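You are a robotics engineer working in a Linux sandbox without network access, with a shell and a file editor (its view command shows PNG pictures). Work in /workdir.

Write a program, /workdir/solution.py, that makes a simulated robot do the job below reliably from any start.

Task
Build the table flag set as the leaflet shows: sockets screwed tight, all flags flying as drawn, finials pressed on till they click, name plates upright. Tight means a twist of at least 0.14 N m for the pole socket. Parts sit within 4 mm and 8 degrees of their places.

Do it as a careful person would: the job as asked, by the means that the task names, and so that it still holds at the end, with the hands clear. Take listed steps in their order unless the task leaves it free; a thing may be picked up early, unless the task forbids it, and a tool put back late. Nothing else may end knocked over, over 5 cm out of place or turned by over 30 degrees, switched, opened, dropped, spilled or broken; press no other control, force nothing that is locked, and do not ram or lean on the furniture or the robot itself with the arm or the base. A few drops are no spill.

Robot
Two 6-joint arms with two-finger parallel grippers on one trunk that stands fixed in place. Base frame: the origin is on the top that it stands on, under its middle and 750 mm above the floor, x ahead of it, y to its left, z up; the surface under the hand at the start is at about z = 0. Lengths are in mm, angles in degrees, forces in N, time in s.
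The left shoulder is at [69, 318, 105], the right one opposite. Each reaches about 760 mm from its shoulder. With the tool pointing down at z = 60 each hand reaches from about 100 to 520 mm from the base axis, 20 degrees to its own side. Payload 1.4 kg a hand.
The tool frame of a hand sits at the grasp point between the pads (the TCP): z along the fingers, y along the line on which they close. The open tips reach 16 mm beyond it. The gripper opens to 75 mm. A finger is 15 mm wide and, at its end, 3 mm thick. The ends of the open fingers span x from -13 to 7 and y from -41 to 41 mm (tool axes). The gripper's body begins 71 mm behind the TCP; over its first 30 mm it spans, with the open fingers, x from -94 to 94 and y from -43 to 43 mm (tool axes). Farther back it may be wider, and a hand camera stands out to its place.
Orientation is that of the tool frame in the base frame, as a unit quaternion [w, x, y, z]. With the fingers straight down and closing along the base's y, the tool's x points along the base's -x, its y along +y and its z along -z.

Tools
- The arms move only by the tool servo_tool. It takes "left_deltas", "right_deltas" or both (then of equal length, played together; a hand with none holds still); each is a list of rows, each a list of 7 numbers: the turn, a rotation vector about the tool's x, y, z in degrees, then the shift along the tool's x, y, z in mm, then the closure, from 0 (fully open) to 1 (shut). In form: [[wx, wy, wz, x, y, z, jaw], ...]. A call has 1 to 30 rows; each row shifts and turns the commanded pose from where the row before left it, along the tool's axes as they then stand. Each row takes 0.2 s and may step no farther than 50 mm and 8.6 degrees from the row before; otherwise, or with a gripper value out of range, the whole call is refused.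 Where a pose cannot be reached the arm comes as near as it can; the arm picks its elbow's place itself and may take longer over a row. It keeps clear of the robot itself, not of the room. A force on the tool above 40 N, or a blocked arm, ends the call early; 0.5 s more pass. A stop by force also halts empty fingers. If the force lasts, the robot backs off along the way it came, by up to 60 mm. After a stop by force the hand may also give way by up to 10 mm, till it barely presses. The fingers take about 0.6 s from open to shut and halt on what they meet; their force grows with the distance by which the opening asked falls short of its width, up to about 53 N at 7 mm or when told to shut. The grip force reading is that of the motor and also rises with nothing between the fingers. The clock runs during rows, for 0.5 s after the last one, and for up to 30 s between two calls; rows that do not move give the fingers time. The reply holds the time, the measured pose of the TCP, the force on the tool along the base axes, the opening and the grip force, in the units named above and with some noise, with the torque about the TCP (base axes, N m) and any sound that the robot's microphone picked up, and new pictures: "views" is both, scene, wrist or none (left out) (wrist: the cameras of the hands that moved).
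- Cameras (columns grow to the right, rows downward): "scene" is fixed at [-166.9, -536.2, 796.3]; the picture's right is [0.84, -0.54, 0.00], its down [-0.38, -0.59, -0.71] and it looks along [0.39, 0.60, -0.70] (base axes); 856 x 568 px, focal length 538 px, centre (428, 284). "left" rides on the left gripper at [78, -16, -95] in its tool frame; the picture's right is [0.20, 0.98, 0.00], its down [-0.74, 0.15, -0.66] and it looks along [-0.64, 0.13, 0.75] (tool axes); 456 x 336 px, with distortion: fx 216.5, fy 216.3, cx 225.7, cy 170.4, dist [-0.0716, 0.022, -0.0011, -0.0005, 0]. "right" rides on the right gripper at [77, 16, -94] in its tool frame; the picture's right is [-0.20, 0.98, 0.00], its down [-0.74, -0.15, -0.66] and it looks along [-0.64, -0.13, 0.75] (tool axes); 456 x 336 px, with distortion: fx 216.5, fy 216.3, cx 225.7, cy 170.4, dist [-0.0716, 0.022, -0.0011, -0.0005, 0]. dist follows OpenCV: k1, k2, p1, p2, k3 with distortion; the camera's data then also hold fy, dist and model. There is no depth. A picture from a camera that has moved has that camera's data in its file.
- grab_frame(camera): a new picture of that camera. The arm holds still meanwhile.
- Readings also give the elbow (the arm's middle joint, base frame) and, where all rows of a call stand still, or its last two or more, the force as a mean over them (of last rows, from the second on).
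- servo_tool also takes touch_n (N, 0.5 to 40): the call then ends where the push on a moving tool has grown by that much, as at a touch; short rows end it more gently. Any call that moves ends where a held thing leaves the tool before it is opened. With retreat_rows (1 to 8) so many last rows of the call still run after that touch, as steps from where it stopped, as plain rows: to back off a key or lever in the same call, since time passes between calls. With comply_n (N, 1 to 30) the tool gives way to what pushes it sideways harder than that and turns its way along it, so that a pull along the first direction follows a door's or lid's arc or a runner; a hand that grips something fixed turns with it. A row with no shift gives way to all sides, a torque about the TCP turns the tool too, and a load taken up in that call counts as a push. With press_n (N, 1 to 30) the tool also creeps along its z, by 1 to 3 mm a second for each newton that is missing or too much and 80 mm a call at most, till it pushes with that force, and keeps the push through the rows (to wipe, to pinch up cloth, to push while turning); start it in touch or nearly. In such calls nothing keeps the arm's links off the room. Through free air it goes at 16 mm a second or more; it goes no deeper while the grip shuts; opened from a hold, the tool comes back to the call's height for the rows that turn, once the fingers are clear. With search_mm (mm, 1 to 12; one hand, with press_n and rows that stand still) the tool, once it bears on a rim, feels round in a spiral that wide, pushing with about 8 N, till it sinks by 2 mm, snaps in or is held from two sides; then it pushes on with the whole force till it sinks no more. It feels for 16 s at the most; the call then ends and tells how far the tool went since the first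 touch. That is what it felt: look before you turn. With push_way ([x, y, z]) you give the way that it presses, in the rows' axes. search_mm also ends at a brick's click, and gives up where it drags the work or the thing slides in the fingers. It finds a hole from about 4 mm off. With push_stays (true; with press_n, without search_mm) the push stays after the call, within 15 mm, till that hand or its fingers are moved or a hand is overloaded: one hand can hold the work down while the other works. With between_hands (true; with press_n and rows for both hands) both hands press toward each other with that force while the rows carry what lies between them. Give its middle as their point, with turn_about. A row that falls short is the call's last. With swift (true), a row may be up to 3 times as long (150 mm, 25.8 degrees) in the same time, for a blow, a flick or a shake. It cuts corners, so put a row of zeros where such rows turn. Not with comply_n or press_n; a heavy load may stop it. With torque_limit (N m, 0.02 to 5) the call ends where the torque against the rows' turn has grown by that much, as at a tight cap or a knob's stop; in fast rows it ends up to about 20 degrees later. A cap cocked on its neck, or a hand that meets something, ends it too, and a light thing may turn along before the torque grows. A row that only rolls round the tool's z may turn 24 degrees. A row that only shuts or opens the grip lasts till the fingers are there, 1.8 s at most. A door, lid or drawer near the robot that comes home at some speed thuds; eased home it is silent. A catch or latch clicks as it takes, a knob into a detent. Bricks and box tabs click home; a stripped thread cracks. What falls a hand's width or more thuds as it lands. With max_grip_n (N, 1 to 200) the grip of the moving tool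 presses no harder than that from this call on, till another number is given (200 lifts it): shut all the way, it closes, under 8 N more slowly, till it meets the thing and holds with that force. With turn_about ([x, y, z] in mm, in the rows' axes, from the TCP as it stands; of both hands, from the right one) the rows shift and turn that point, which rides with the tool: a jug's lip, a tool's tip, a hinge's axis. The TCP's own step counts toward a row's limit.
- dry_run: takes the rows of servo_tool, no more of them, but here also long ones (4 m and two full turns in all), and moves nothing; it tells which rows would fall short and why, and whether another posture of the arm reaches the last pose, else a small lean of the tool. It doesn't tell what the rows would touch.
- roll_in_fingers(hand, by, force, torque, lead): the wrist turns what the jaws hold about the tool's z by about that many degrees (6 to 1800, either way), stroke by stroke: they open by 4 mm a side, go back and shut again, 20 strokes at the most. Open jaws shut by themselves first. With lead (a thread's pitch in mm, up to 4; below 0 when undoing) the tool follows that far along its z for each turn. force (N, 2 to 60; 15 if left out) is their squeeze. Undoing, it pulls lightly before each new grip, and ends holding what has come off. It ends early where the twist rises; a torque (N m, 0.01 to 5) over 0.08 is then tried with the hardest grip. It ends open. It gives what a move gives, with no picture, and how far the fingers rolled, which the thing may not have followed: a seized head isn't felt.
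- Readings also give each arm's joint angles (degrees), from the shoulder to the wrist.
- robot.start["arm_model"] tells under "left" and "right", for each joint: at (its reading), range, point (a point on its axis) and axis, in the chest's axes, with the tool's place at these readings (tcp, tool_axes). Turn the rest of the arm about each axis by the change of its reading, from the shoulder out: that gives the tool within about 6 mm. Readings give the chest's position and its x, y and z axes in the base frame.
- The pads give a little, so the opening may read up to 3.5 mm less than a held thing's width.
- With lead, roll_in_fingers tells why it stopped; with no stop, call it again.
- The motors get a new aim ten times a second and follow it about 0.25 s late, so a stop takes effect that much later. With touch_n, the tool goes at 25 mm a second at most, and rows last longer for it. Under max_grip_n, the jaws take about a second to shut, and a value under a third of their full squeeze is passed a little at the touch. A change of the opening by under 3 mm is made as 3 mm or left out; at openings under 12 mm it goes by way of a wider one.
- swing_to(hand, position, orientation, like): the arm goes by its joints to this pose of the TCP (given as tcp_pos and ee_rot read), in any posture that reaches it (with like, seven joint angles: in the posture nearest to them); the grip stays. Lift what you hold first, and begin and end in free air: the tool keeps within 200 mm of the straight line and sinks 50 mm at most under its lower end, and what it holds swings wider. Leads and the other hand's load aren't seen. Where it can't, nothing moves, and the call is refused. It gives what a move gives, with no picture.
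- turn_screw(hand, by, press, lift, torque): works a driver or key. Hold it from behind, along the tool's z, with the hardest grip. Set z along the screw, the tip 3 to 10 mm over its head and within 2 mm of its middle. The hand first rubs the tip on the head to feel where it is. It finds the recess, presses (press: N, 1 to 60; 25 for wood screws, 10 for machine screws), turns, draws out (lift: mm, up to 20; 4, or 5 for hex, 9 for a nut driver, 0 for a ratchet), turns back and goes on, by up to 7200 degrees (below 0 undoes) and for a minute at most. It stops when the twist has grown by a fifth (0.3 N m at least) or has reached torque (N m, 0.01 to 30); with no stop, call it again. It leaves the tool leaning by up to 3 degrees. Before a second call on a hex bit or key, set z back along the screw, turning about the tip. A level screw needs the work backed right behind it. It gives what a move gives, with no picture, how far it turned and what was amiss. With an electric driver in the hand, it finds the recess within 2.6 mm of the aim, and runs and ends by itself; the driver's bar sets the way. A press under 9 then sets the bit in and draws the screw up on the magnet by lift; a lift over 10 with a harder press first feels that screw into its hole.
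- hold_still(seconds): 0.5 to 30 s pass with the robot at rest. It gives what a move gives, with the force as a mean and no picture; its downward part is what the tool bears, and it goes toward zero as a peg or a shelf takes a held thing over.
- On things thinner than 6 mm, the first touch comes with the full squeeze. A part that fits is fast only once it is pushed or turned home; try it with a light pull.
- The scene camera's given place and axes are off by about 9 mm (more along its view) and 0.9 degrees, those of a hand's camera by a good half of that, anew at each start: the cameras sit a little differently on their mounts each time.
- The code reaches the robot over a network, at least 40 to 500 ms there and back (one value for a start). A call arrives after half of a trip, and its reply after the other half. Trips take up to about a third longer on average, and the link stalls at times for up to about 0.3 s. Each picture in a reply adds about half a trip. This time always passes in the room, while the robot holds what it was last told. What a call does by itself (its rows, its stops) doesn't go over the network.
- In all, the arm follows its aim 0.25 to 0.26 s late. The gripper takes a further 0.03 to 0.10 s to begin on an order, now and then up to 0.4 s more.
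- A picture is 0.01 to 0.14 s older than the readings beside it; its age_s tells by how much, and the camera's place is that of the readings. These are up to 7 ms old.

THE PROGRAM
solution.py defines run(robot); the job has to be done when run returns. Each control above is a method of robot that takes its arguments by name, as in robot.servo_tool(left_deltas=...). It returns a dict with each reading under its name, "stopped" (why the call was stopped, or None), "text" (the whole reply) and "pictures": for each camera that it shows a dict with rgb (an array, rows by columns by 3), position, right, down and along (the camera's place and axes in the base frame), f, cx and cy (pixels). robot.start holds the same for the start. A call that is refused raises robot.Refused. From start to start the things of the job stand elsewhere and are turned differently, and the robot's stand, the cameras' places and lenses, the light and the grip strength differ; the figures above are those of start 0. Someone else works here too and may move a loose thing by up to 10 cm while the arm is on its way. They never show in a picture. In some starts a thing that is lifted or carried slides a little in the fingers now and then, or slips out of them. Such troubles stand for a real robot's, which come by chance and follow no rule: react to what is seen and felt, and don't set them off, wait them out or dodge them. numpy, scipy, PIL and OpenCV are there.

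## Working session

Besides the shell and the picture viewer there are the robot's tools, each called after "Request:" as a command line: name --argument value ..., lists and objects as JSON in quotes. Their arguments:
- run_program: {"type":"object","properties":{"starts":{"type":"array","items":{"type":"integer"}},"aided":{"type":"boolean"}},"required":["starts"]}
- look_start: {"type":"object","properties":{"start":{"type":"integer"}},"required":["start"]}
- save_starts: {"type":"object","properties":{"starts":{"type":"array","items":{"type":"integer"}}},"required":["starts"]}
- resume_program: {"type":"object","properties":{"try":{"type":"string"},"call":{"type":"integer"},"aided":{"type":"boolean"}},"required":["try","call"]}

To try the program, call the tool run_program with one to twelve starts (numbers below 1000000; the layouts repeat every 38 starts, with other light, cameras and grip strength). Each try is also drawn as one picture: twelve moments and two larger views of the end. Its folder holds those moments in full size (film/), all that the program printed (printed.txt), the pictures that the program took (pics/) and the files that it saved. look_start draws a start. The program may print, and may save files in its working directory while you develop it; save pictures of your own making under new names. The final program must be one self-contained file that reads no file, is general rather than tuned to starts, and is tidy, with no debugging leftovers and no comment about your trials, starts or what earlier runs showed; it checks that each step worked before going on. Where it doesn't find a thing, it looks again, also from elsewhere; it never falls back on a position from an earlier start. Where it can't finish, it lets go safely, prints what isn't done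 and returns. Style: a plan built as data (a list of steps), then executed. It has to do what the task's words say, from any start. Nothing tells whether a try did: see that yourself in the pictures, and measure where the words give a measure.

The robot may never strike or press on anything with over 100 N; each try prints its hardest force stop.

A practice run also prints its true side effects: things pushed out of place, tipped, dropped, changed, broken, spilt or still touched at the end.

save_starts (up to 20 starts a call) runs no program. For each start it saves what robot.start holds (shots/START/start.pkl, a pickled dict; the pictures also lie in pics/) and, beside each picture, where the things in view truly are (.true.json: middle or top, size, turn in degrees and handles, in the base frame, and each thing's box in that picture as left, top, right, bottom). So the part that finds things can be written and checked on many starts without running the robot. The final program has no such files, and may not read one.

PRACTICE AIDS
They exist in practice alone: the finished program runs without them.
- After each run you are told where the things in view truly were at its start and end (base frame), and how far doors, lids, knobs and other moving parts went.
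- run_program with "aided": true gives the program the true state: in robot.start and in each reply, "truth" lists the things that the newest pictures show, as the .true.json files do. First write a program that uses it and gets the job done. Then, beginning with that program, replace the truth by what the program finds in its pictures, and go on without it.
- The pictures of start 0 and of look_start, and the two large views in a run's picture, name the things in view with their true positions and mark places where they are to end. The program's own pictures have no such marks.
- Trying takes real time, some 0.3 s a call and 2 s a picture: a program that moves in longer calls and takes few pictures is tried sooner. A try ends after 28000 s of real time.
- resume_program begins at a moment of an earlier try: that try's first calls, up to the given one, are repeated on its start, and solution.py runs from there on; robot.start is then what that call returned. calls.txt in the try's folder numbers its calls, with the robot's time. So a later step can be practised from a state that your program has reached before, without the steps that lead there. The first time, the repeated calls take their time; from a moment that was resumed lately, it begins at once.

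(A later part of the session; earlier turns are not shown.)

View /workdir/v/a.png

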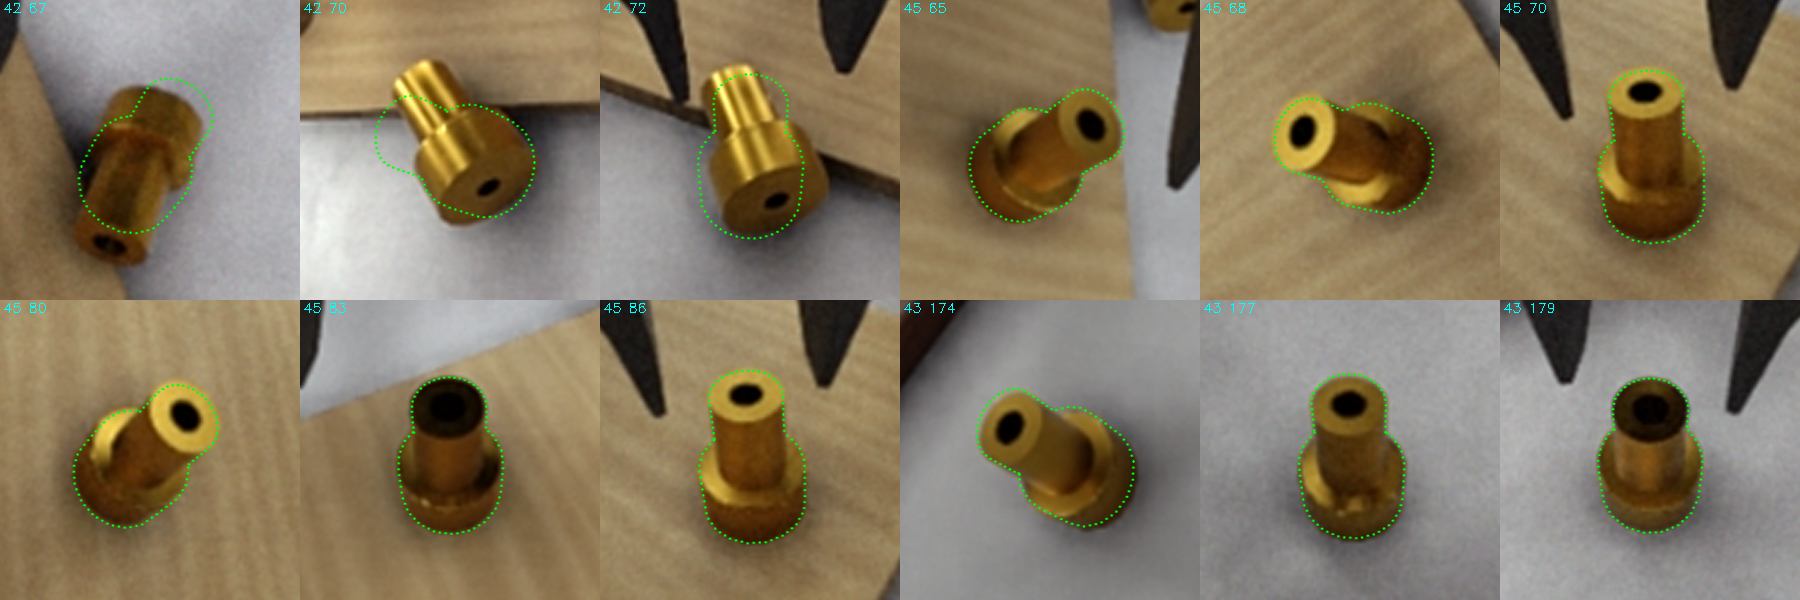

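```bash
cd /workdir; wc -l src/*.py; cat x3.py; cat dev.py; pkill -f mon.sh; ls runs | tail -8
```

```text
   150 src/a_geometry.py
   153 src/b_shapes.py
    30 src/c_colours.py
   251 src/d_vision.py
   177 src/e_calibration.py
   199 src/f_arm.py
    91 src/g_planning.py
    47 src/h_parts.py
   161 src/h_search.py
   182 src/i_cell.py
   133 src/j_moves.py
    79 src/k_stock.py
   301 src/l_handling.py
   167 src/m_fitting.py
    90 src/n_sockets.py
    28 src/o_poles.py
   157 src/p_flags.py
    57 src/q_finials.py
    44 src/r_plates.py
    90 src/s_plan.py
  2587 total
_attempt=attempt
STATE=[]
def attempt(robot,text,action,*a):
    cell=CELL[0]; steps=STATE[0]
    if steps and steps[0].text==text:
        if cell.robot.n: checkpoint(cell,0,text,[(s.text,s.troubles) for s in steps])
        print('##',text,steps[0].troubles)
    def f(*a):
        try: action(*a)
        except Trouble: print('TROUBLE at call',cell.robot.n,[l for l in cell.robot.last['text'].split('\n') if l.startswith(('heard','stop'))]); raise
        except Exception: print('TROUBLE CRASH'); traceback.print_exc(file=sys.stdout); raise Trouble('crash')
        finally: sys.stdout.flush()
    return _attempt(robot,text,f,*a)
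def run(robot):
    cell,i,state=begin(robot); steps=make_plan()
    if state: 
        by={s.text:s for s in steps}; steps=[by[t] for t,n in state]
        for t,n in state: by[t].troubles=n
    STATE.append(steps)
    carry_out(cell,steps)
    print('##','end'); clear_hands(cell)
    print("not done: " + "; ".join(step.text for step in steps) if steps else "the flag set is built")
    import resource; print('MB',resource.getrusage(resource.RUSAGE_SELF).ru_maxrss//1024)
    finish(cell)
    for _ in range(3): print('.')
# development helpers, appended to the program in practice runs only
import pickle,time,sys,os,glob,json,io,traceback
np.set_printoptions(precision=2,suppress=True,linewidth=170)
class Logged:
    def __init__(s,robot): s.r=robot; s.start=robot.start; s.Refused=robot.Refused; s.log=[]; s.n=0; s.last=robot.start; s.truth=robot.start.get('truth')
    def __getattr__(s,name):
        if name.startswith('__'): raise AttributeError(name)
        def f(**k):
            r=getattr(s.r,name)(**k)
            if name!='dry_run': s.n+=1; s.last=r
            if r.get('truth'): s.truth=r['truth']
            s.log.append((name,k,{a:b for a,b in r.items() if a!='pictures'})); return r
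        return f
_look=Arm.look
def _logged_look(self):
    v=_look(self); v.call=self.robot.n; v.clock=self.reply['clock']; save_view(v,self); return v
Arm.look=_logged_look
def save_view(v,arm):
    d={k:getattr(v,k) for k in ('side','read','way','width','camera','tool','gains','call','clock')}; d['png']=cv2.imencode('.png',v.rgb)[1]
    d['things']=[(t.kind.name,t.pose.copy(),t is arm.held) for t in CELL[0].things[3:]] if CELL else []; d['truth']=arm.robot.truth
    os.makedirs('views',exist_ok=True); pickle.dump(d,open(f'views/{v.call:04d}.pkl','wb'))
CELL=[]
def _named():
    out={}
    for k,v in globals().items():
        if isinstance(v,type) and v.__module__==Arm.__module__ or isinstance(v,(Kind,Thing,Grips)): out[k]=v
        elif isinstance(v,(tuple,list)) and v and isinstance(v[0],(Kind,Thing,Grips)): out.update({f'{k}{i}':x for i,x in enumerate(v)})
    return out
def checkpoint(cell,index,label,state=None):
    ids={id(v):k for k,v in _named().items()}; ids[id(cell.robot)]='robot'
    class P(pickle.Pickler):
        def persistent_id(s,o): return ids.get(id(o))
    r=cell.robot.last
    for a in cell.arms: a.reply={k:v for k,v in a.reply.items() if k!='pictures'}
    with open(f'ck_{cell.robot.n:04d}.pkl','wb') as f:
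        pickle.dump((r['clock'],list(r['left_joint angles'])+list(r['right_joint angles']),cell.robot.n,index,label),f); P(f).dump((cell,state))
    print(f'== ck {cell.robot.n} clock {r["clock"]:.0f} cpu {time.process_time():.0f} next {index} {label}')
def restore(robot):
    r=robot.start; me=np.array(list(r['left_joint angles'])+list(r['right_joint angles'])); best=None
    for fn in sorted(glob.glob('/workdir/runs/*/ck_*.pkl')):
        try: c,q,n,i,l=pickle.load(open(fn,'rb'))
        except Exception: continue
        d=abs(c-r['clock'])*.2+np.abs(me-q).max()
        if best is None or d<=best[0]: best=(d,fn)
    named=_named(); named['robot']=robot
    class U(pickle.Unpickler):
        def persistent_load(s,k): return named[k]
    with open(best[1],'rb') as f:
        c,q,n,i,l=pickle.load(f); cell,state=U(f).load()
    robot.n=n; print('resumed',best,i,l)
    for a in cell.arms: a.take_readings(r)
    cell.busy=None
    for t in cell.things: t.pose=twist(untwist(t.pose))
    return cell,i,state
def begin(robot):
    robot=Logged(robot)
    cell,i,state=restore(robot) if robot.start['clock']>5 else (Cell(robot),0,None)
    CELL.append(cell); return cell,i,state
def finish(cell):
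    pickle.dump(dict(calls=cell.robot.log),open('log.pkl','wb')); print('end clock',cell.robot.last['clock'],'cpu',round(time.process_time()),'calls',cell.robot.n)
def truths(cell,*names):
    T=cell.robot.truth or []
    if not isinstance(T,list): T=sum([v if isinstance(v,list) else v['things'] for v in T.values()],[])
    out=[]
    for t in T:
        if any(n in t['name'] for n in names) and 'yaw' in t:
            s=(t['name'],t['centre'],t['yaw'],t['tilt'])
            if s not in out: out.append(s)
    return out
def state_line(arm,tag=''):
    r=arm.reply; n=arm.name
    print(tag,'part',arm.held.pose[:3,3] if arm.held else arm.tool[:3,3],'lag',arm.aim-arm.read,'F',r[n+'_wrist_force'],'T',r[n+'_wrist_torque'],'w',arm.width,[l for l in r['text'].split('\n') if not l.startswith(('left','right','chest','clock'))])
def raw(arm,rows,**k):
    jaw=float(np.clip(1-arm.opening/OPENING,0,1))
    arm.take_readings(arm.robot.servo_tool(**{arm.name+'_deltas':[[*map(float,r),jaw] for r in rows]},**k))
def read_way(arm,way):
    """true direction -> direction in the rows' axes"""
    t=links(arm.stated_root,arm.build.read_joints(arm.solve(np.array([arm.tool,nudge(arm.tool,np.r_[way*2,0,0,0])])),0))[:,6]
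    return unit((inverse(t[0])@t[1])[:3,3])
031_start1
032_start1
033_start40
033_start41
033_start42
033_start43
033_start44
033_start45
```

```bash
cd /workdir; cat src/h_parts.py src/n_sockets.py
```

```text
# ---------------------------------------------------------------- the set's parts
# A part's frame sits at the middle of its foot, z up. The base's x runs to the right as the leaflet shows it.

BASE_TOP, STUD_TOP, SLOT_TOP, BOARD_TOP, HOLDER_TOP = 18.0, 31.0, 28.0, 8.0, 34.0
STUDS = ((-135, 18), (-30, 18), (75, 18))
SLOTS = ((-95, -30), (110, -30))
HOLDERS = ((-60, 70), (0, 70), (60, 70))
RACKS = ((0, -90), (0, -55))
BASE = Kind("base", [box((-164.4, 164.4), (-44.4, 44.4), (0.8, BASE_TOP), "mahogany")]
            + [lathe([(BASE_TOP, 2.7), (STUD_TOP, 2.7)], "steel", at) for at in STUDS]
            + [box((x - 48.4, x + 48.4), (y - 6.7, y + 6.7), (BASE_TOP, SLOT_TOP), "brass") for x, y in SLOTS], ("mahogany", "brass"))
SLAB = box((-99.4, 99.4), (-109.6, 109.6), (0, BOARD_TOP), "wood")
BOARD = Kind("board", [SLAB], ("wood",))
POLE_BOARD = Kind("pole board", [SLAB] + [lathe([(BOARD_TOP, 10), (HOLDER_TOP, 10)], None, at) for at in HOLDERS], ("wood",))
FLAG_BOARD = Kind("flag board", [SLAB] + [lathe([(BOARD_TOP, 4), (33, 4)], None, (x, 83)) for x in (-60, 0, 60)]
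                  + [box((x - 50, x + 50), (y - 7, y + 7), (BOARD_TOP, 18)) for x, y in RACKS], ("wood",))
SOCKET = Kind("socket", [lathe([(0, 13.5), (14, 13.5)], "brass"), lathe([(14, 8.65), (38, 8.65)], "brass")],
              ("brass",), ((0, 0), (0, 101), (0, 180)), [rim(38.05, 8.6), rim(38.15, 4.2), rim(-0.05, 13.4), rim(-0.15, 3), rim(14.05, 13.4)])
FINIAL = Kind("finial", [lathe([(0, 7.15), (9, 7.2), (12, 7.75), (15, 7.6), (18, 6.2), (27.5, 0.3)], "brass")],
              ("brass",), ((0, 0), (0, 86), (0, 106)), [rim(-0.05, 7.1), rim(-0.15, 4.3)])
POLE = Kind("pole", [lathe([(0, 3.85), (157, 3.85), (158, 3.1)], "steel"), lathe([(78.6, 6.4), (82.8, 6.4)], "steel")])
POLE_END = lathe([(-13, 3.85), (-1, 3.85), (0, 3.1)], "steel")
BARE_TOP = Kind("pole top", [POLE_END, lathe([(-50, 3.85), (-13, 3.85)], "steel"), lathe([(-158, 3.85), (-50, 3.85)])], rims=[rim(0.05, 3.2)])
CLAD_TOP = Kind("pole top", [POLE_END, lathe([(-38, 7.3), (-15, 7.3)], "sleeve"), lathe([(-75, 7.3), (-38, 7.3)])], rims=[rim(0.05, 3.2)])


def flag(name, bands, emblem=None):
    """A flag from its bands as (bottom, top, colour) and its emblem as (x, z, half width, half height, colour)."""
    solids = [lathe([(0, 7.3), (60, 7.3)], "pale")] + [box((7, 90.8), (-0.6, 0.6), band[:2], band[2]) for band in bands]
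    if emblem:
        x, z, wide, high, colour = emblem
        solids.append(Solid([(x + wide * np.cos(a), y, z + high * np.sin(a)) for a in np.radians(range(0, 360, 30)) for y in (-0.7, 0.7)], colour))
    return Kind(name, solids, tuple(dict.fromkeys(solid.colour for solid in solids[1:] + solids[:1])), ((0, 0), (90, 0), (-90, 0)), [rim(-0.05, 7.2)])


FLAGS = (flag("Chinese flag", [(2, 58, "red")], (21, 44.5, 5, 5, "brass")),
         flag("office flag", [(10.5, 58, "blue"), (6.5, 10.5, "brass"), (2, 6.5, "blue")], (48.5, 36, 17, 14, "pale")),
         flag("German flag", [(20.7, 39.3, "red"), (2, 20.7, "brass"), (39.3, 58, "black")]))
PLATES = (Kind("China plate", [box((-44.7, 44.7), (-1.9, 1.9), (0, 34.2), "brass")], ("brass",)),
          Kind("Germany plate", [box((-44.7, 44.7), (-1.9, 1.9), (0, 34.2), "steel")]))

HEAP = Solid([(15 + long * np.cos(a), wide * np.sin(a), z) for z, long, wide in ((45, 135, 100), (95, 120, 90), (150, 60, 50))
              for a in np.radians(range(0, 360, 30))])
TRAY = Kind("laundry tray", [box((-145.5, 145.5), (-109.5, 109.5), (0, 61), "grey"), HEAP])
LEAFLET = Kind("leaflet", [box((-230, 230), (0, 325), (-25, 3))])


# ---------------------------------------------------------------- sockets

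ROUND = np.arange(0, 360, 15)
SOCKET_GRIPS = Grips(SOCKET, 17.3, 31, 25, lambda x, height, tilt, depth: ((height - 28) / 6) ** 2 + (tilt / 60) ** 2 + ((depth - 6) / 7) ** 2,
                     [0], (22, 26, 30, 34), ROUND, np.arange(-135, 136, 7.5), (2, 6, 9.5, 12.5))
SOCKET_END_GRIPS = Grips(SOCKET, 38, 50, 25, lambda x, height, tilt, depth: 2 + ((depth - 6) / 7) ** 2,
                         [0], [0], (0, 180), np.arange(-180, 180, 7.5), (2, 6, 9.5), shift(z=19) @ turn(X, 90))
SOCKET_RESTS = ((SOCKET.rests[0], (0, 8, -8, 15, -15, 22, -22, 28, -28)), (SOCKET.rests[1], (0, -11, 10, -22, 20)))
SOCKET_SEATED = 22.0
STROKE_STEP = 7.5


def socket_errand(cell, socket, k):
    def move(arm, grips, grasps, costs):
        fit = (lean(grasps) > 115) & (grips is SOCKET_GRIPS)
        return cheapest_move(cell, arm, socket, grips, grasps[fit], costs[fit], all_round(seat(cell, STUDS[k], SOCKET_SEATED)), 0, LIFT)

    return Errand(socket, (SOCKET_GRIPS, SOCKET_END_GRIPS), LIFT, move, SOCKET_RESTS)


def place_socket(cell, k):
    move = fetch(cell, SOCKET, socket_errand, k)
    socket = move.arm.held
    move.goal = seat(cell, STUDS[k], SOCKET_SEATED) @ turn(Z, heading(inverse(cell.base.pose) @ move.goal))
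    insert(cell, move, cell.base, STUD_TOP + 3.3 - SOCKET_SEATED, (1.4, 1.4), 7)
    push(move.arm, 4)
    print("    pushed to", (inverse(seat(cell, STUDS[k], 0)) @ socket.pose)[:3, 3])
    let_go(move.arm)
    socket.pose, cell.mounted[SOCKET, k] = seat(cell, STUDS[k], SOCKET_SEATED + 2), socket
    withdraw(move.arm, 30)


def best_stroke(cell, socket):
    """The arm, and the tool's poses in the socket's frame, for a long clockwise stroke with the tool near upright."""
    choices = []
    for arm, tilt in itertools.product(cell.arms, (0, 12, -12, 25, -25, 40, 55)):
        grasps = turn(Z, np.arange(720, 0, -STROKE_STEP)) @ shift(z=27) @ turn(Y, 180 - tilt) @ shift(2.5, 0, -6)
        tools = socket.pose @ grasps
        costs = reach_costs(arm, tools, 10)
        near = np.isfinite(costs)
        costs[near] += room_costs(cell.space(arm, work_hand(arm, SOCKET_GRIPS), [socket]), tools[near], 10)
        for rows, first in itertools.product(range(5, 28, 2), range(len(grasps) // 2)):
            choices.append((60 / rows + abs(tilt) / 12 + 0.6 * costs[first:first + rows].mean(), arm, grasps[first:first + rows]))
    cost, arm, grasps = min(choices, key=lambda choice: choice[0])
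    if not np.isfinite(cost):
        raise Trouble("no hand gets round the socket")
    return arm, grasps


def screw_socket(cell, k):
    """Turns the socket stroke by stroke till it seats, and then on with the hardest grip till the twist is well above what is asked."""
    socket = cell.mounted[SOCKET, k]
    arm, grasps = best_stroke(cell, socket)
    print("    stroke", arm.name, len(grasps), 180 - lean(grasps[0]))
    arm.grips, seated, turned = SOCKET_GRIPS, False, 0

    def round_socket(angles):
        return arm.postures(socket.pose @ turn(Z, -np.asarray(angles)) @ grasps[0])

    cell.go(arm, arm.postures(socket.pose @ grasps[0] @ shift(z=-30)), SOCKET_GRIPS.opening)
    sight_base(cell, [arm.look()], socket.pose[:3, 3])
    arm.glide(socket.pose @ grasps[0], 8)
    for count in itertools.count(1):
        arm.settle(round_socket(0))
        arm.set_opening(0, max_grip_n=200 if seated else 20)
        if not gripping(arm) or turned > 7 * 360:
            raise Trouble("the socket doesn't screw onto its stud")
        aims, arm.way = arm.aims_for(round_socket(np.arange(2, 41, 2) if seated else STROKE_STEP * np.arange(1, len(grasps))))
        stop = arm.drive(aims, torque_limit=0.24 if seated else 0.15)
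        stroke = wrap(-heading(inverse(socket.pose) @ arm.tool @ inverse(grasps[0])) - 120) + 120
        print(f"    turned {stroke:.0f} stop {bool(stop)} w {arm.width:.1f}", arm.reply[arm.name + "_wrist_torque"], (inverse(socket.pose) @ arm.tool @ inverse(grasps[0]))[:3, 3])
        arm.set_opening(SOCKET_GRIPS.opening)
        if stop and seated and stroke < 16:
            break
        seated, turned = bool(stop), turned + max(stroke, 30)
        arm.follow(round_socket(np.linspace(stroke, 0, int(abs(stroke) / 8) + 2)[1:]))
        if count % 3 == 0:
            sight_base(cell, [arm.look()], socket.pose[:3, 3])
    socket.pose = seat(cell, STUDS[k], SOCKET_SEATED)
    withdraw(arm, 30)


def fit_socket(cell, k):
    if (SOCKET, k) in cell.mounted:
        check_seat(cell, SOCKET, k)
    else:
        place_socket(cell, k)
    screw_socket(cell, k)
```

```bash
cd /workdir; cat src/i_cell.py src/l_handling.py
```

```text
# ---------------------------------------------------------------- the work cell

# Joint angles of the left arm; the right arm takes them mirrored.
PARKED = (30, -25, 85, 70, 0, 0)
SURVEY = ((42, -41, 109, 82, 9, 39), (63, -22, 107, 71, -5, 91), (2, -12, 104, 81, -37, 80), (-57, -21, 107, 74, -23, 103),
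          (-35, 22, 62, 62, 15, 35), (-35, -25, 105, 75, 0, -15), (-66, 34, 34, 76, -41, -102), (-50, 1, 121, -13, -29, -101),
          (-62, -3, 92, 60, -6, -100), (-56, -33, 105, 79, -2, -93), (0, -35, 105, 80, 0, 0), (5, 5, 80, 66, -8, -30),
          (9, -11, 102, 80, 34, -104), (70, -16, 111, 72, 46, -97))
MAST = obstacle("mast", [Solid([(x + dx, y, z) for x, z in ((0, 0), (0, 80), (-330, 620)) for dx in (-45, 45) for y in (-45, 45)])])
FEET = [obstacle("arm foot", [box((-40, 40), (-102, 102), (0, 20))], shift(60, 300 * side)) for side in SIDES.values()]
UNSEEN = obstacle("room not yet seen", [box((215, 600), (130, 900), (0, 185)), box((140, 600), (-900, 900), (0, 120)),
                                     Solid([(x, y, z) for y in (-500, 600) for x, z in ((455, 0), (540, 330), (800, 0), (800, 330))])])


def mirrored(posture, side):
    return np.array(posture, float) * (side, 1, 1, 1, side, side)


class Cell:
    """Both arms and what is known to stand around them."""

    def __init__(self, robot):
        self.robot = robot
        self.arms = [Arm(robot, name) for name in SIDES]
        self.things = [MAST, *FEET, UNSEEN]
        self.busy, self.views, self.bare = None, [], None
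        self.mounted = {}  # the parts that are on the base, by their kind and place
        self.base_lost, self.troubles = False, 0
        self.rng = np.random.default_rng(1)

    def other(self, arm):
        return self.arms[1 - self.arms.index(arm)]

    def space(self, arm, hand=None, skip=()):
        """The arm's room once the other arm is parked, unless that one is busy where it is."""
        other = self.other(arm)
        things = [thing for thing in self.things if thing not in skip and thing is not arm.held and thing is not other.held]
        posture = other.joints if other is self.busy else mirrored(PARKED, other.side)
        return Space(arm, things, other, posture, arm.hand(max(arm.width, arm.opening)) if hand is None else hand)

    def holder(self, thing):
        return next((arm for arm in self.arms if arm.held is thing), None)

    def all(self, *kinds):
        return [thing for thing in self.things if thing.kind in kinds]

    @property
    def base(self):
        return self.all(BASE)[0]

    def loose(self, kind):
        """The parts of a kind that are not yet on the base."""
        return [thing for thing in self.all(kind) if thing not in self.mounted.values()]

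    def others(self, *but):
        return [thing for thing in self.things if thing not in but and thing is not UNSEEN]

    def park(self, arm):
        posture = mirrored(PARKED, arm.side)
        if np.abs(arm.joints - posture).max() > 7:
            other, space = self.other(arm), self.space(arm)
            self.take_route(arm, Space(arm, space.things, other, other.joints, space.hand), posture)

    def go(self, arm, posture, opening=None):
        """Takes an arm to a posture through free air; the fingers go to the opening on the way."""
        if self.other(arm) is not self.busy:
            self.park(self.other(arm))
        space = self.space(arm, None if opening is None else arm.hand(max(opening, arm.width)))
        self.take_route(arm, space, posture, opening)

    def take_route(self, arm, space, posture, opening=None):
        stops = space.route(arm.joints, posture)
        if stops is None:
            raise Trouble(f"the {arm.name} arm finds no free way")
        if not arm.aim_known and space.clearance(arm.joints)[0] > 8:
            arm.renew_aim()
        arm.opening = arm.opening if opening is None else opening
        arm.travel(stops)
        if not arm.aim_known and space.clearance(arm.joints)[0] > 8:
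            arm.renew_aim()
            arm.travel([posture])

    def rise(self, arm):
        """Takes an arm straight up out of whatever stands round it, before anything has been seen."""
        start = arm.tool
        outward = np.cross(unit((start[:3, 3] - arm.build.root[:3, 3]) * (1, 1, 0)), UP)
        tools = np.array([nudge(start, np.r_[(z - start[2, 3]) * UP, outward * np.interp(z, (start[2, 3], 145, 250), (0, 3, 36))])
                          for z in np.linspace(start[2, 3], 250, 9)[1:]])
        path = arm.solve(tools)
        arm.opening = OPENING
        arm.follow(path[np.isfinite(path).all(1)])
        arm.renew_aim()

    def calibrate(self):
        """Looks round with both hands, finds how the arms truly stand, and gives the points of the room that were matched."""
        for arm in self.arms:
            self.rise(arm)
        views = []
        for arm in self.arms:
            own = []
            for posture in SURVEY:
                self.go(arm, mirrored(posture, arm.side))
                own.append(arm.look())
            arm.build = Build(arm.side, find_mount(arm.side, own))
            for view in own:
                arm.place_view(view)
            views += own
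        builds, points, miss = fit_builds([arm.build for arm in self.arms], views)
        print(f"arms calibrated on {len(points)} points, {miss:.2f} pixels off")
        for arm, build in zip(self.arms, builds):
            arm.build = build
            arm.gains = table_gains([arm.place_view(view) for view in views if view.side == arm.side])
        self.views = views
        self.change_frame(np.eye(4))
        return points

    def change_frame(self, change, things=()):
        for arm in self.arms:
            arm.build.root = change @ arm.build.root
            for view in self.views:
                if view.side == arm.side:
                    arm.place_view(view)
        for thing in things:
            thing.pose = change @ thing.pose

    def sight_lines(self, eyes, point, skip=()):
        """Which of the eyes have a free line of sight to the point."""
        free, pieces = np.ones(len(eyes), bool), [piece for thing in self.others(*skip) for piece in thing.pieces()]
        if self.busy:
            pieces += gripper_pieces(self.busy.tool, self.busy.width)
            balls = np.concatenate([self.busy.body(self.busy.joints), moved_balls(self.busy.tool, self.busy.hand(0, load=False)[2 * len(FINGER_BALLS):])])
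            for share in np.linspace(0.2, 1, 9):
                free &= (length((point + share * (eyes - point))[:, None] - balls[:, :3]) > balls[:, 3] + 12).all(1)
        for solid, T in pieces:
            start = carry(inverse(T), [point])[0]
            if solid.distance(start) > 1:
                free &= solid.entry(start, carry(inverse(T), eyes) - start) > 1
        return free

    def look_at(self, point, distance, arms=None, skip=(), apart_from=(), square_to=None, elevation=55):
        """A picture of a point from about that distance, from another side than some views, or square to one."""
        choices = []
        for arm in arms or [a for a in self.arms if a is not self.busy]:
            count = 1500
            swing = np.degrees(np.arctan2(*(point - arm.build.root[:3, 3])[1::-1]))
            pitch, tip, roll, out, across, farther = self.rng.uniform((75, -65, -110, -75, -25, 0.85), (205, 65, 110, -35, 25, 1.5), (count, 6)).T
            tools = turn(Z, swing) @ turn(Y, pitch) @ turn(X, tip) @ turn(Z, roll)
            eye = arm.build.camera[:3, 3]
            ways = unit(np.column_stack([out, across * 0.6, np.full(count, 45.0)]) + (45, 0, 0) - eye)
            rays = np.einsum("nij,nj->ni", tools[:, :3, :3], ways)
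            eyes = point - rays * distance * farther[:, None]
            tools[:, :3, 3] = eyes - tools[:, :3, :3] @ eye
            postures = arm.solve(tools)
            costs = (np.abs(postures - arm.joints).max(1) / 60 + 3 * np.abs(farther - 1)
                     + np.abs(np.degrees(np.arcsin(-rays[:, 2])) - elevation) / 25)
            for view in apart_from:
                costs += 4 * ramp(rays @ unit(point - view.camera[:3, 3]), 0.6, 1)
            if square_to is not None:
                costs += 6 * (rays @ unit(point - square_to.camera[:3, 3])) ** 2
            good = np.flatnonzero((arm.leeway(postures) > 3) & self.sight_lines(eyes, point, skip))
            good = good[np.argsort(costs[good])][:250]
            if len(good):
                good = good[self.space(arm, None if arm.held else arm.hand(OPENING)).clearance(postures[good]) > TRAVEL_MARGIN]
            choices += [(costs[k], arm, postures[k]) for k in good[:2]]
        for _, arm, posture in sorted(choices, key=lambda choice: choice[0]):
            try:
                self.go(arm, posture, None if arm.held else OPENING)
                return arm.look()
            except Trouble as trouble:
                print(trouble)
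        raise Trouble("no camera gets to see the place")


def table_gains(views):
    """The factors that make the table top neutral grey in one camera's pictures."""
    spots = np.column_stack(grid(np.arange(110, 450, 12), np.arange(-600, 600, 12), [0]))
    colours = np.concatenate([sample(view.rgb, pixels[None])[0] for view in views
                              for pixels in [to_pixels(carry(inverse(view.camera), spots))]]).astype(float)
    colours = colours[(colours.min(1) > 70) & (colours[:, 2] > 0.78 * colours[:, 0])]
    return 150 / np.median(colours, 0)


# ---------------------------------------------------------------- finding a part again

def look_round(cell, point, distance, count, views=(), **options):
    """The given views of a point and so many more, each from another side."""
    views = list(views)
    for _ in range(count):
        views.append(cell.look_at(point, distance, apart_from=views, **options))
    return views


def alike(one, other, kind):
    """Whether two poses of a kind of thing are about the same."""
    axis = [kind.middle, kind.middle + (0, 0, 15), kind.middle + (15 * (kind.size[X] > kind.size[Y] + 1), 0, 0)]
    return length(carry(one, axis) - carry(other, axis)).max() < 6


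def locate(cell, thing):
    """Finds a loose thing afresh from near, and gives the views. If it is not where it was, the hands look ever farther round."""
    kind, others = thing.kind, cell.others(thing)
    for _ in range(3):
        spot, views, reach = thing.middle(), [], 10 + 0.4 * kind.size.max()
        for count in (2, 1):
            views = look_round(cell, spot, 150 + 0.4 * kind.size.max(), count, views, skip=[thing])
            known = fit_thing(kind, thing.pose, views, others)
            best = max([known] + search(kind, views, spot - reach, spot + reach, others), key=lambda found: found.merit() + 0.06 * (found is known))
            print(f"    {kind.name} scores {best.score:.2f} {best.support:.2f} (known {known.score:.2f} {known.support:.2f}), {length(best.middle() - spot):.1f} mm from where it was, lean {lean(best.pose):.0f}")
            if best.score > SURE and best.support > 0.7 and alike(best.pose, thing.pose, kind):
                break
        if best.score > 0.6 * SURE and length(best.middle() - spot) < 2 * reach:
            thing.pose, thing.score = best.pose, best.score
            return views
        print(f"the {kind.name} is not where it was")
        cell.views = look_round(cell, spot, 290, 2)
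        found = search(kind, cell.views + views, spot - 170, spot + 170, others)
        if not found or found[0].score < 0.6 * SURE:
            cell.things = others
            try:
                found = find_for_sure(cell, kind, 1, *TABLE)
            finally:
                cell.things = others + [thing]
        thing.pose, cell.views = found[0].pose, []
    raise Trouble(f"the {kind.name} doesn't show clearly")


def confirm(cell, thing, view, views):
    """Checks in a new view that a thing is still where the older views showed it, and refines its pose."""
    slack, others = (1.5, 1.5, 1.5, 3, 3, 3), cell.others(thing)
    seen = fit_thing(thing.kind, thing.pose, [view], others, slack, (4, 3, 2))
    before = thing.pose
    if seen.support < (0.3 if cell.troubles else 0.6) and seen.score < 0.8 * min(thing.score, SURE):
        raise Trouble(f"the {thing.kind.name} has moved ({seen.score:.2f} {seen.support:.2f})")
    thing.pose = fit_thing(thing.kind, thing.pose, [view, *views], others, slack, (3, 2, 2)).pose
    print(f"    confirmed {seen.score:.2f} {seen.support:.2f}", offset(thing.pose, before))


# ---------------------------------------------------------------- taking and setting down

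def gripping(arm):
    return -(4.5 if arm.grips.width > 6 else 2.6) < arm.width - arm.grips.width < 2.5


def check_grip(arm):
    """Looks how the held thing sits between the pads, and gives the picture. Cloth is too thin to be felt, so it has to be seen."""
    view, thing = arm.look().moved(np.eye(4), 0.05), arm.held
    empty = arm.width < 1.5
    if empty and arm.grips.width > 3 or fit_grasp(arm, [view]) < 0.35 and empty:
        arm.held, thing.pose = None, shift(z=12 - thing.middle()[Z]) @ thing.pose
        raise Trouble(f"the {thing.kind.name} is not between the fingers")
    return view


def likely_turns(kind, start, views, angles):
    """The two turns of a pose about its own z, well apart, that go best with the colours in the views."""
    poses = start @ turn(Z, angles)
    scores = agreement(kind, poses, views)
    return [poses[scores.argmax()], poses[np.where(np.abs(wrap(angles - angles[scores.argmax()])) > 14, scores, -9).argmax()]]


def fit_grasp(arm, views):
    """Sets the held thing to where the views show it, and tells how well they do."""
    kind, before, rolls = arm.held.kind, inverse(arm.grasp), arm.grips.rolls
    frame = turn(Y, -np.degrees(np.arctan2(before[X, Z], before[Z, Z])))  # y along the closing line, z along the part
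    pivot = carry(arm.grasp, [(-2, 0, 7)])[0] * (not rolls, not rolls, 1)
    views = [view.moved(frame @ inverse(arm.tool), view.sway) for view in views]

    def fitted(start, prior, loose=1.0, aside=np.zeros(6)):
        slack = np.array((1.2 * loose, 0.4, 1.2 * loose, 1, 2.5 * loose, 5 if rolls else 1))
        start = nudge(start @ shift(*pivot), aside) @ shift(*-pivot)
        return fit_outline(kind.drawn, start, views, slack, reaches=(4, 3, 2, 2), prior=prior, pivot=pivot)

    starts = [frame @ before]
    if rolls:
        starts += likely_turns(kind, starts[0], views, np.arange(-60, 61, 3))
    prior = frame @ inverse(arm.taken)
    fits = [fitted(start, prior @ turn(Z, rolls * heading(inverse(prior) @ start))) for start in starts]
    best = max(fits, key=lambda fit: fit.support * ramp(fit.count, 0, fits[0].count + 1) + 0.03 * (fit is fits[0]))
    start = best.pose
    if best.support < 0.75:
        slides = np.concatenate([np.column_stack(grid((-4, 0, 4), [0], (-8, -4, 0, 4, 8), [0], (-10, 0, 10), [0])),
                                 np.column_stack(grid((-3, 3), [0], (-3, 3), [0], range(30, 331, 25), [0]))])
        slid = max((fitted(start, None, 2, slide) for slide in slides), key=lambda fit: fit.support * min(fit.count / max(best.count, 1), 1))
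        if slid.support > best.support + 0.12:
            print(f"the {kind.name} has slid in the fingers ({best.support:.2f})")
            best, arm.taken = slid, inverse(slid.pose) @ frame
    print(f"    in hand: width {arm.width:.1f} support {best.support:.2f} n {best.count}", offset(best.pose @ shift(*pivot), frame @ before @ shift(*pivot)), best.spread)
    arm.grasp = twist(untwist(inverse(best.pose) @ frame))
    arm.held.pose = arm.tool @ inverse(arm.grasp)
    return best.support


def side_views(cell, arm, earlier):
    """Pictures of the held part's foot from the other hand, placed by where they show this hand.

    One is enough if the last of the earlier views looks at the foot from the side, too."""
    part, views = arm.held, []
    foot, hand = part.pose[:3, 3], gripper_pieces(arm.tool, arm.width)
    solids = [Solid(carry(T, solid.corners), solid.colour) for solid, T in hand + [(solid, part.pose) for solid in part.kind.drawn]]
    slanting = earlier[-1].shows([foot - 10 * UP]) > 0.5 and unit(earlier[-1].camera[:3, 3] - foot)[Z] < 0.8
    cell.busy = arm
    try:
        for _ in range(3):
            view = cell.look_at(foot, 165, skip=[part], square_to=(earlier + views)[-1], elevation=25)
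            fit = fit_outline(solids, best_shift(solids, np.eye(4), [view], 10), [view], (3, 3, 3, 0.05, 0.05, 0.05), reaches=(4, 3, 2), pivot=foot)
            print(f"    side view {fit.support:.2f} n {fit.count}", fit.pose[:3, 3], "way", unit(view.camera[:3, 3] - foot))
            view = view.moved(inverse(fit.pose), 0.4)
            view.covers = view.covers + hand
            view.open = np.uint8(255) * view.open_area(2)
            views += [view] * (fit.support > 0.4)
            if len(views) + slanting >= 2:
                break
    except Trouble as trouble:
        print(trouble)
    try:
        cell.park(cell.other(arm))
    finally:
        cell.busy = None
    return views


def close_on(arm, thing, grips, grasp):
    """Shuts the fingers on a thing that lies about as planned between them; the pads bring it into their middle."""
    arm.set_opening(0, max_grip_n=grips.force)
    arm.grips = grips
    if not gripping(arm):
        arm.set_opening(grips.opening)
        raise Trouble(f"the fingers missed the {thing.kind.name} ({arm.width:.1f})")
    arm.held, arm.grasp = thing, grasp @ twist(untwist(inverse(thing.pose @ grasp) @ arm.tool) * (1, 0, 1, 0, 1, 0))
    arm.taken = arm.grasp


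def let_go(arm):
    arm.held = None
    arm.set_opening(arm.grips.opening)


def withdraw(arm, by=APPROACH):
    arm.glide(arm.tool @ shift(z=-by), 8)


def pick(cell, thing, move, views, rise):
    arm = move.arm
    cell.go(arm, arm.solve(thing.pose @ move.grasp @ shift(z=-APPROACH)), move.grips.opening)
    confirm(cell, thing, arm.look(), views)
    tool = thing.pose @ move.grasp
    arm.glide(tool @ shift(z=-19), 8)
    arm.line_up(tool @ shift(z=-10), tool[:3, Z], 1.1)
    arm.glide(tool @ shift(z=move.grips.press), 4)
    print("    pick miss", offset(arm.tool, tool))
    close_on(arm, thing, move.grips, move.grasp)
    arm.glide(shift(z=rise) @ arm.tool, 8)
    check_grip(arm)


def set_down(cell, move, rise):
    arm = move.arm
    cell.go(arm, arm.solve(shift(z=rise) @ move.goal @ arm.grasp))
    check_grip(arm)
    tool = move.goal @ arm.grasp
    arm.glide(shift(z=14) @ tool, 8)
    arm.line_up(shift(z=5) @ tool, -UP, 1.5, 2)
    arm.glide(tool, 3)
    print("    set down miss", offset(arm.tool, tool))
    thing = arm.held
    let_go(arm)
    thing.pose = move.resting
    withdraw(arm)


# ---------------------------------------------------------------- getting a part into the right grip

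@dataclass
class Errand:
    """A thing that is to get to a goal.

    move(arm, grips, grasps, costs) gives the cheapest Move there, or None. rests are the ways to leave the thing
    on the table between two grips, from the last to the first: its pose, and the leans at which it may be let go."""
    thing: Thing
    grips: tuple
    rise: float
    move: callable
    rests: tuple = ()


LIFT = 35.0


def holds(cell, errand, thing):
    """The ways in which the thing is held or could be taken, as (arm, grips, grasps, costs)."""
    arm = cell.holder(thing)
    if arm:
        return [(arm, arm.grips, arm.grasp[None], np.zeros(1))]
    rise = errand.rise if thing is errand.thing else LIFT
    options = [(arm, grips, *pick_options(cell, arm, thing, grips, rise, [errand.thing])) for arm in cell.arms for grips in errand.grips]
    return [option for option in options if len(option[2])]


def free_spots(cell, thing):
    """Places on the bare table for a thing, far apart, those with most room and nearest to the base first."""
    room = np.min([other.distance(cell.bare + 5 * UP) for other in cell.others(thing)], 0) - thing.kind.size.max() / 2
    worth = np.minimum(room, 55) - 0.06 * length(cell.bare - cell.base.middle()) - 0.12 * np.abs(cell.bare[:, X] - 290)
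    worth[room < 10] = -np.inf
    while np.isfinite(worth.max()):
        spot = cell.bare[worth.argmax()]
        worth[length(cell.bare - spot) < 70] = -np.inf
        yield spot


def resting_moves(cell, thing, options, rest, leans):
    """Moves that leave a thing on the table in a certain way, at one free spot after the other."""
    upright = lean(rest) < 10 and abs(thing.kind.size[X] - thing.kind.size[Y]) < 1
    for spot in itertools.islice(free_spots(cell, thing), 8):
        for yaws in np.split(np.arange(0, 360, 15), 1 if upright else 4):
            yaw, tilt = grid(yaws, leans)
            goals = shift(*spot) @ turn(Z, yaw) @ turn(Y, tilt) @ rest
            goals[:, 2, 3] += 0.5 - carry(goals, thing.kind.corners)[..., 2].min(1)
            move = cheapest(cheapest_move(cell, arm, thing, grips, grasps, costs, goals, (tilt / 12) ** 2, LIFT)
                            for arm, grips, grasps, costs in options)
            if move:
                move.resting = shift(*spot) @ turn(Z, yaw[np.abs(goals - move.goal).sum((1, 2)).argmin()]) @ rest
                yield move


def next_move(cell, errand, thing, stops):
    """The first move of a cheap way to the goal with at most so many stops on the table, at the cost of the whole way."""
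    options = holds(cell, errand, thing)
    found = [cheapest(errand.move(*option) for option in options)]
    for later, (rest, leans) in enumerate(errand.rests[:stops] if options else ()):
        if any(found):
            break
        for move in itertools.islice(resting_moves(cell, errand.thing, options, rest, leans), 8):
            onward = next_move(cell, errand, Thing(thing.kind, move.resting), later)
            if onward:
                move.cost += onward.cost + 3
                found.append(move)
            if len(found) > (3 if thing is errand.thing else 1):
                break
    return cheapest(found)


def easiest(cell, errands):
    """Of the errands for parts that are all alike, the one whose part is in hand, or else the one that costs least."""
    def cost(errand):
        move = next_move(cell, errand, errand.thing, len(errand.rests))
        return (move.cost if move else 50) + 6 * errand.thing.tries

    errands = [errand for errand in errands if cell.holder(errand.thing)] or errands
    return min(errands, key=cost) if len(errands) > 1 else errands[0]


def fetch(cell, kind, errand_for, k):
    """Gets a part of a kind into a hand, if need be by way of the table, so that it can go to place k; gives that move."""
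    errand = easiest(cell, [errand_for(cell, thing, k) for thing in cell.loose(kind)])
    thing = errand.thing
    thing.tries += 1
    for _ in range(8):
        holder = cell.holder(thing)
        if not holder:
            views = locate(cell, thing)
            thing.pose = squared_up(thing.pose) if kind in (SOCKET, FINIAL, POLE) else thing.pose
        move = next_move(cell, errand, thing, len(errand.rests))
        if not move:
            raise Trouble(f"no way is found to move the {kind.name}")
        print(f"    move: {move.arm.name} cost {move.cost:.1f} w {move.grips.width} grasp at", move.grasp[:3, 3], f"tilt {180 - lean(move.grasp):.0f} goal", move.goal[:3, 3], f"lean {lean(move.goal):.0f}")
        if not holder:
            pick(cell, thing, move, views, errand.rise)
        elif move.resting is None:
            return move
        else:
            set_down(cell, move, LIFT)
    raise Trouble(f"the {kind.name} can't be got into a fit grip")


def put_away(cell, arm):
    """Leaves what a hand holds on the table."""
    options = [(arm, arm.grips, arm.grasp[None], np.zeros(1))]
    for rest in arm.held.kind.rests[::-1]:
        for move in resting_moves(cell, arm.held, options, rest, (0, -11, 10, -22, 20)):
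            return set_down(cell, move, LIFT)
    raise Trouble(f"there is no place to leave the {arm.held.kind.name}")
```

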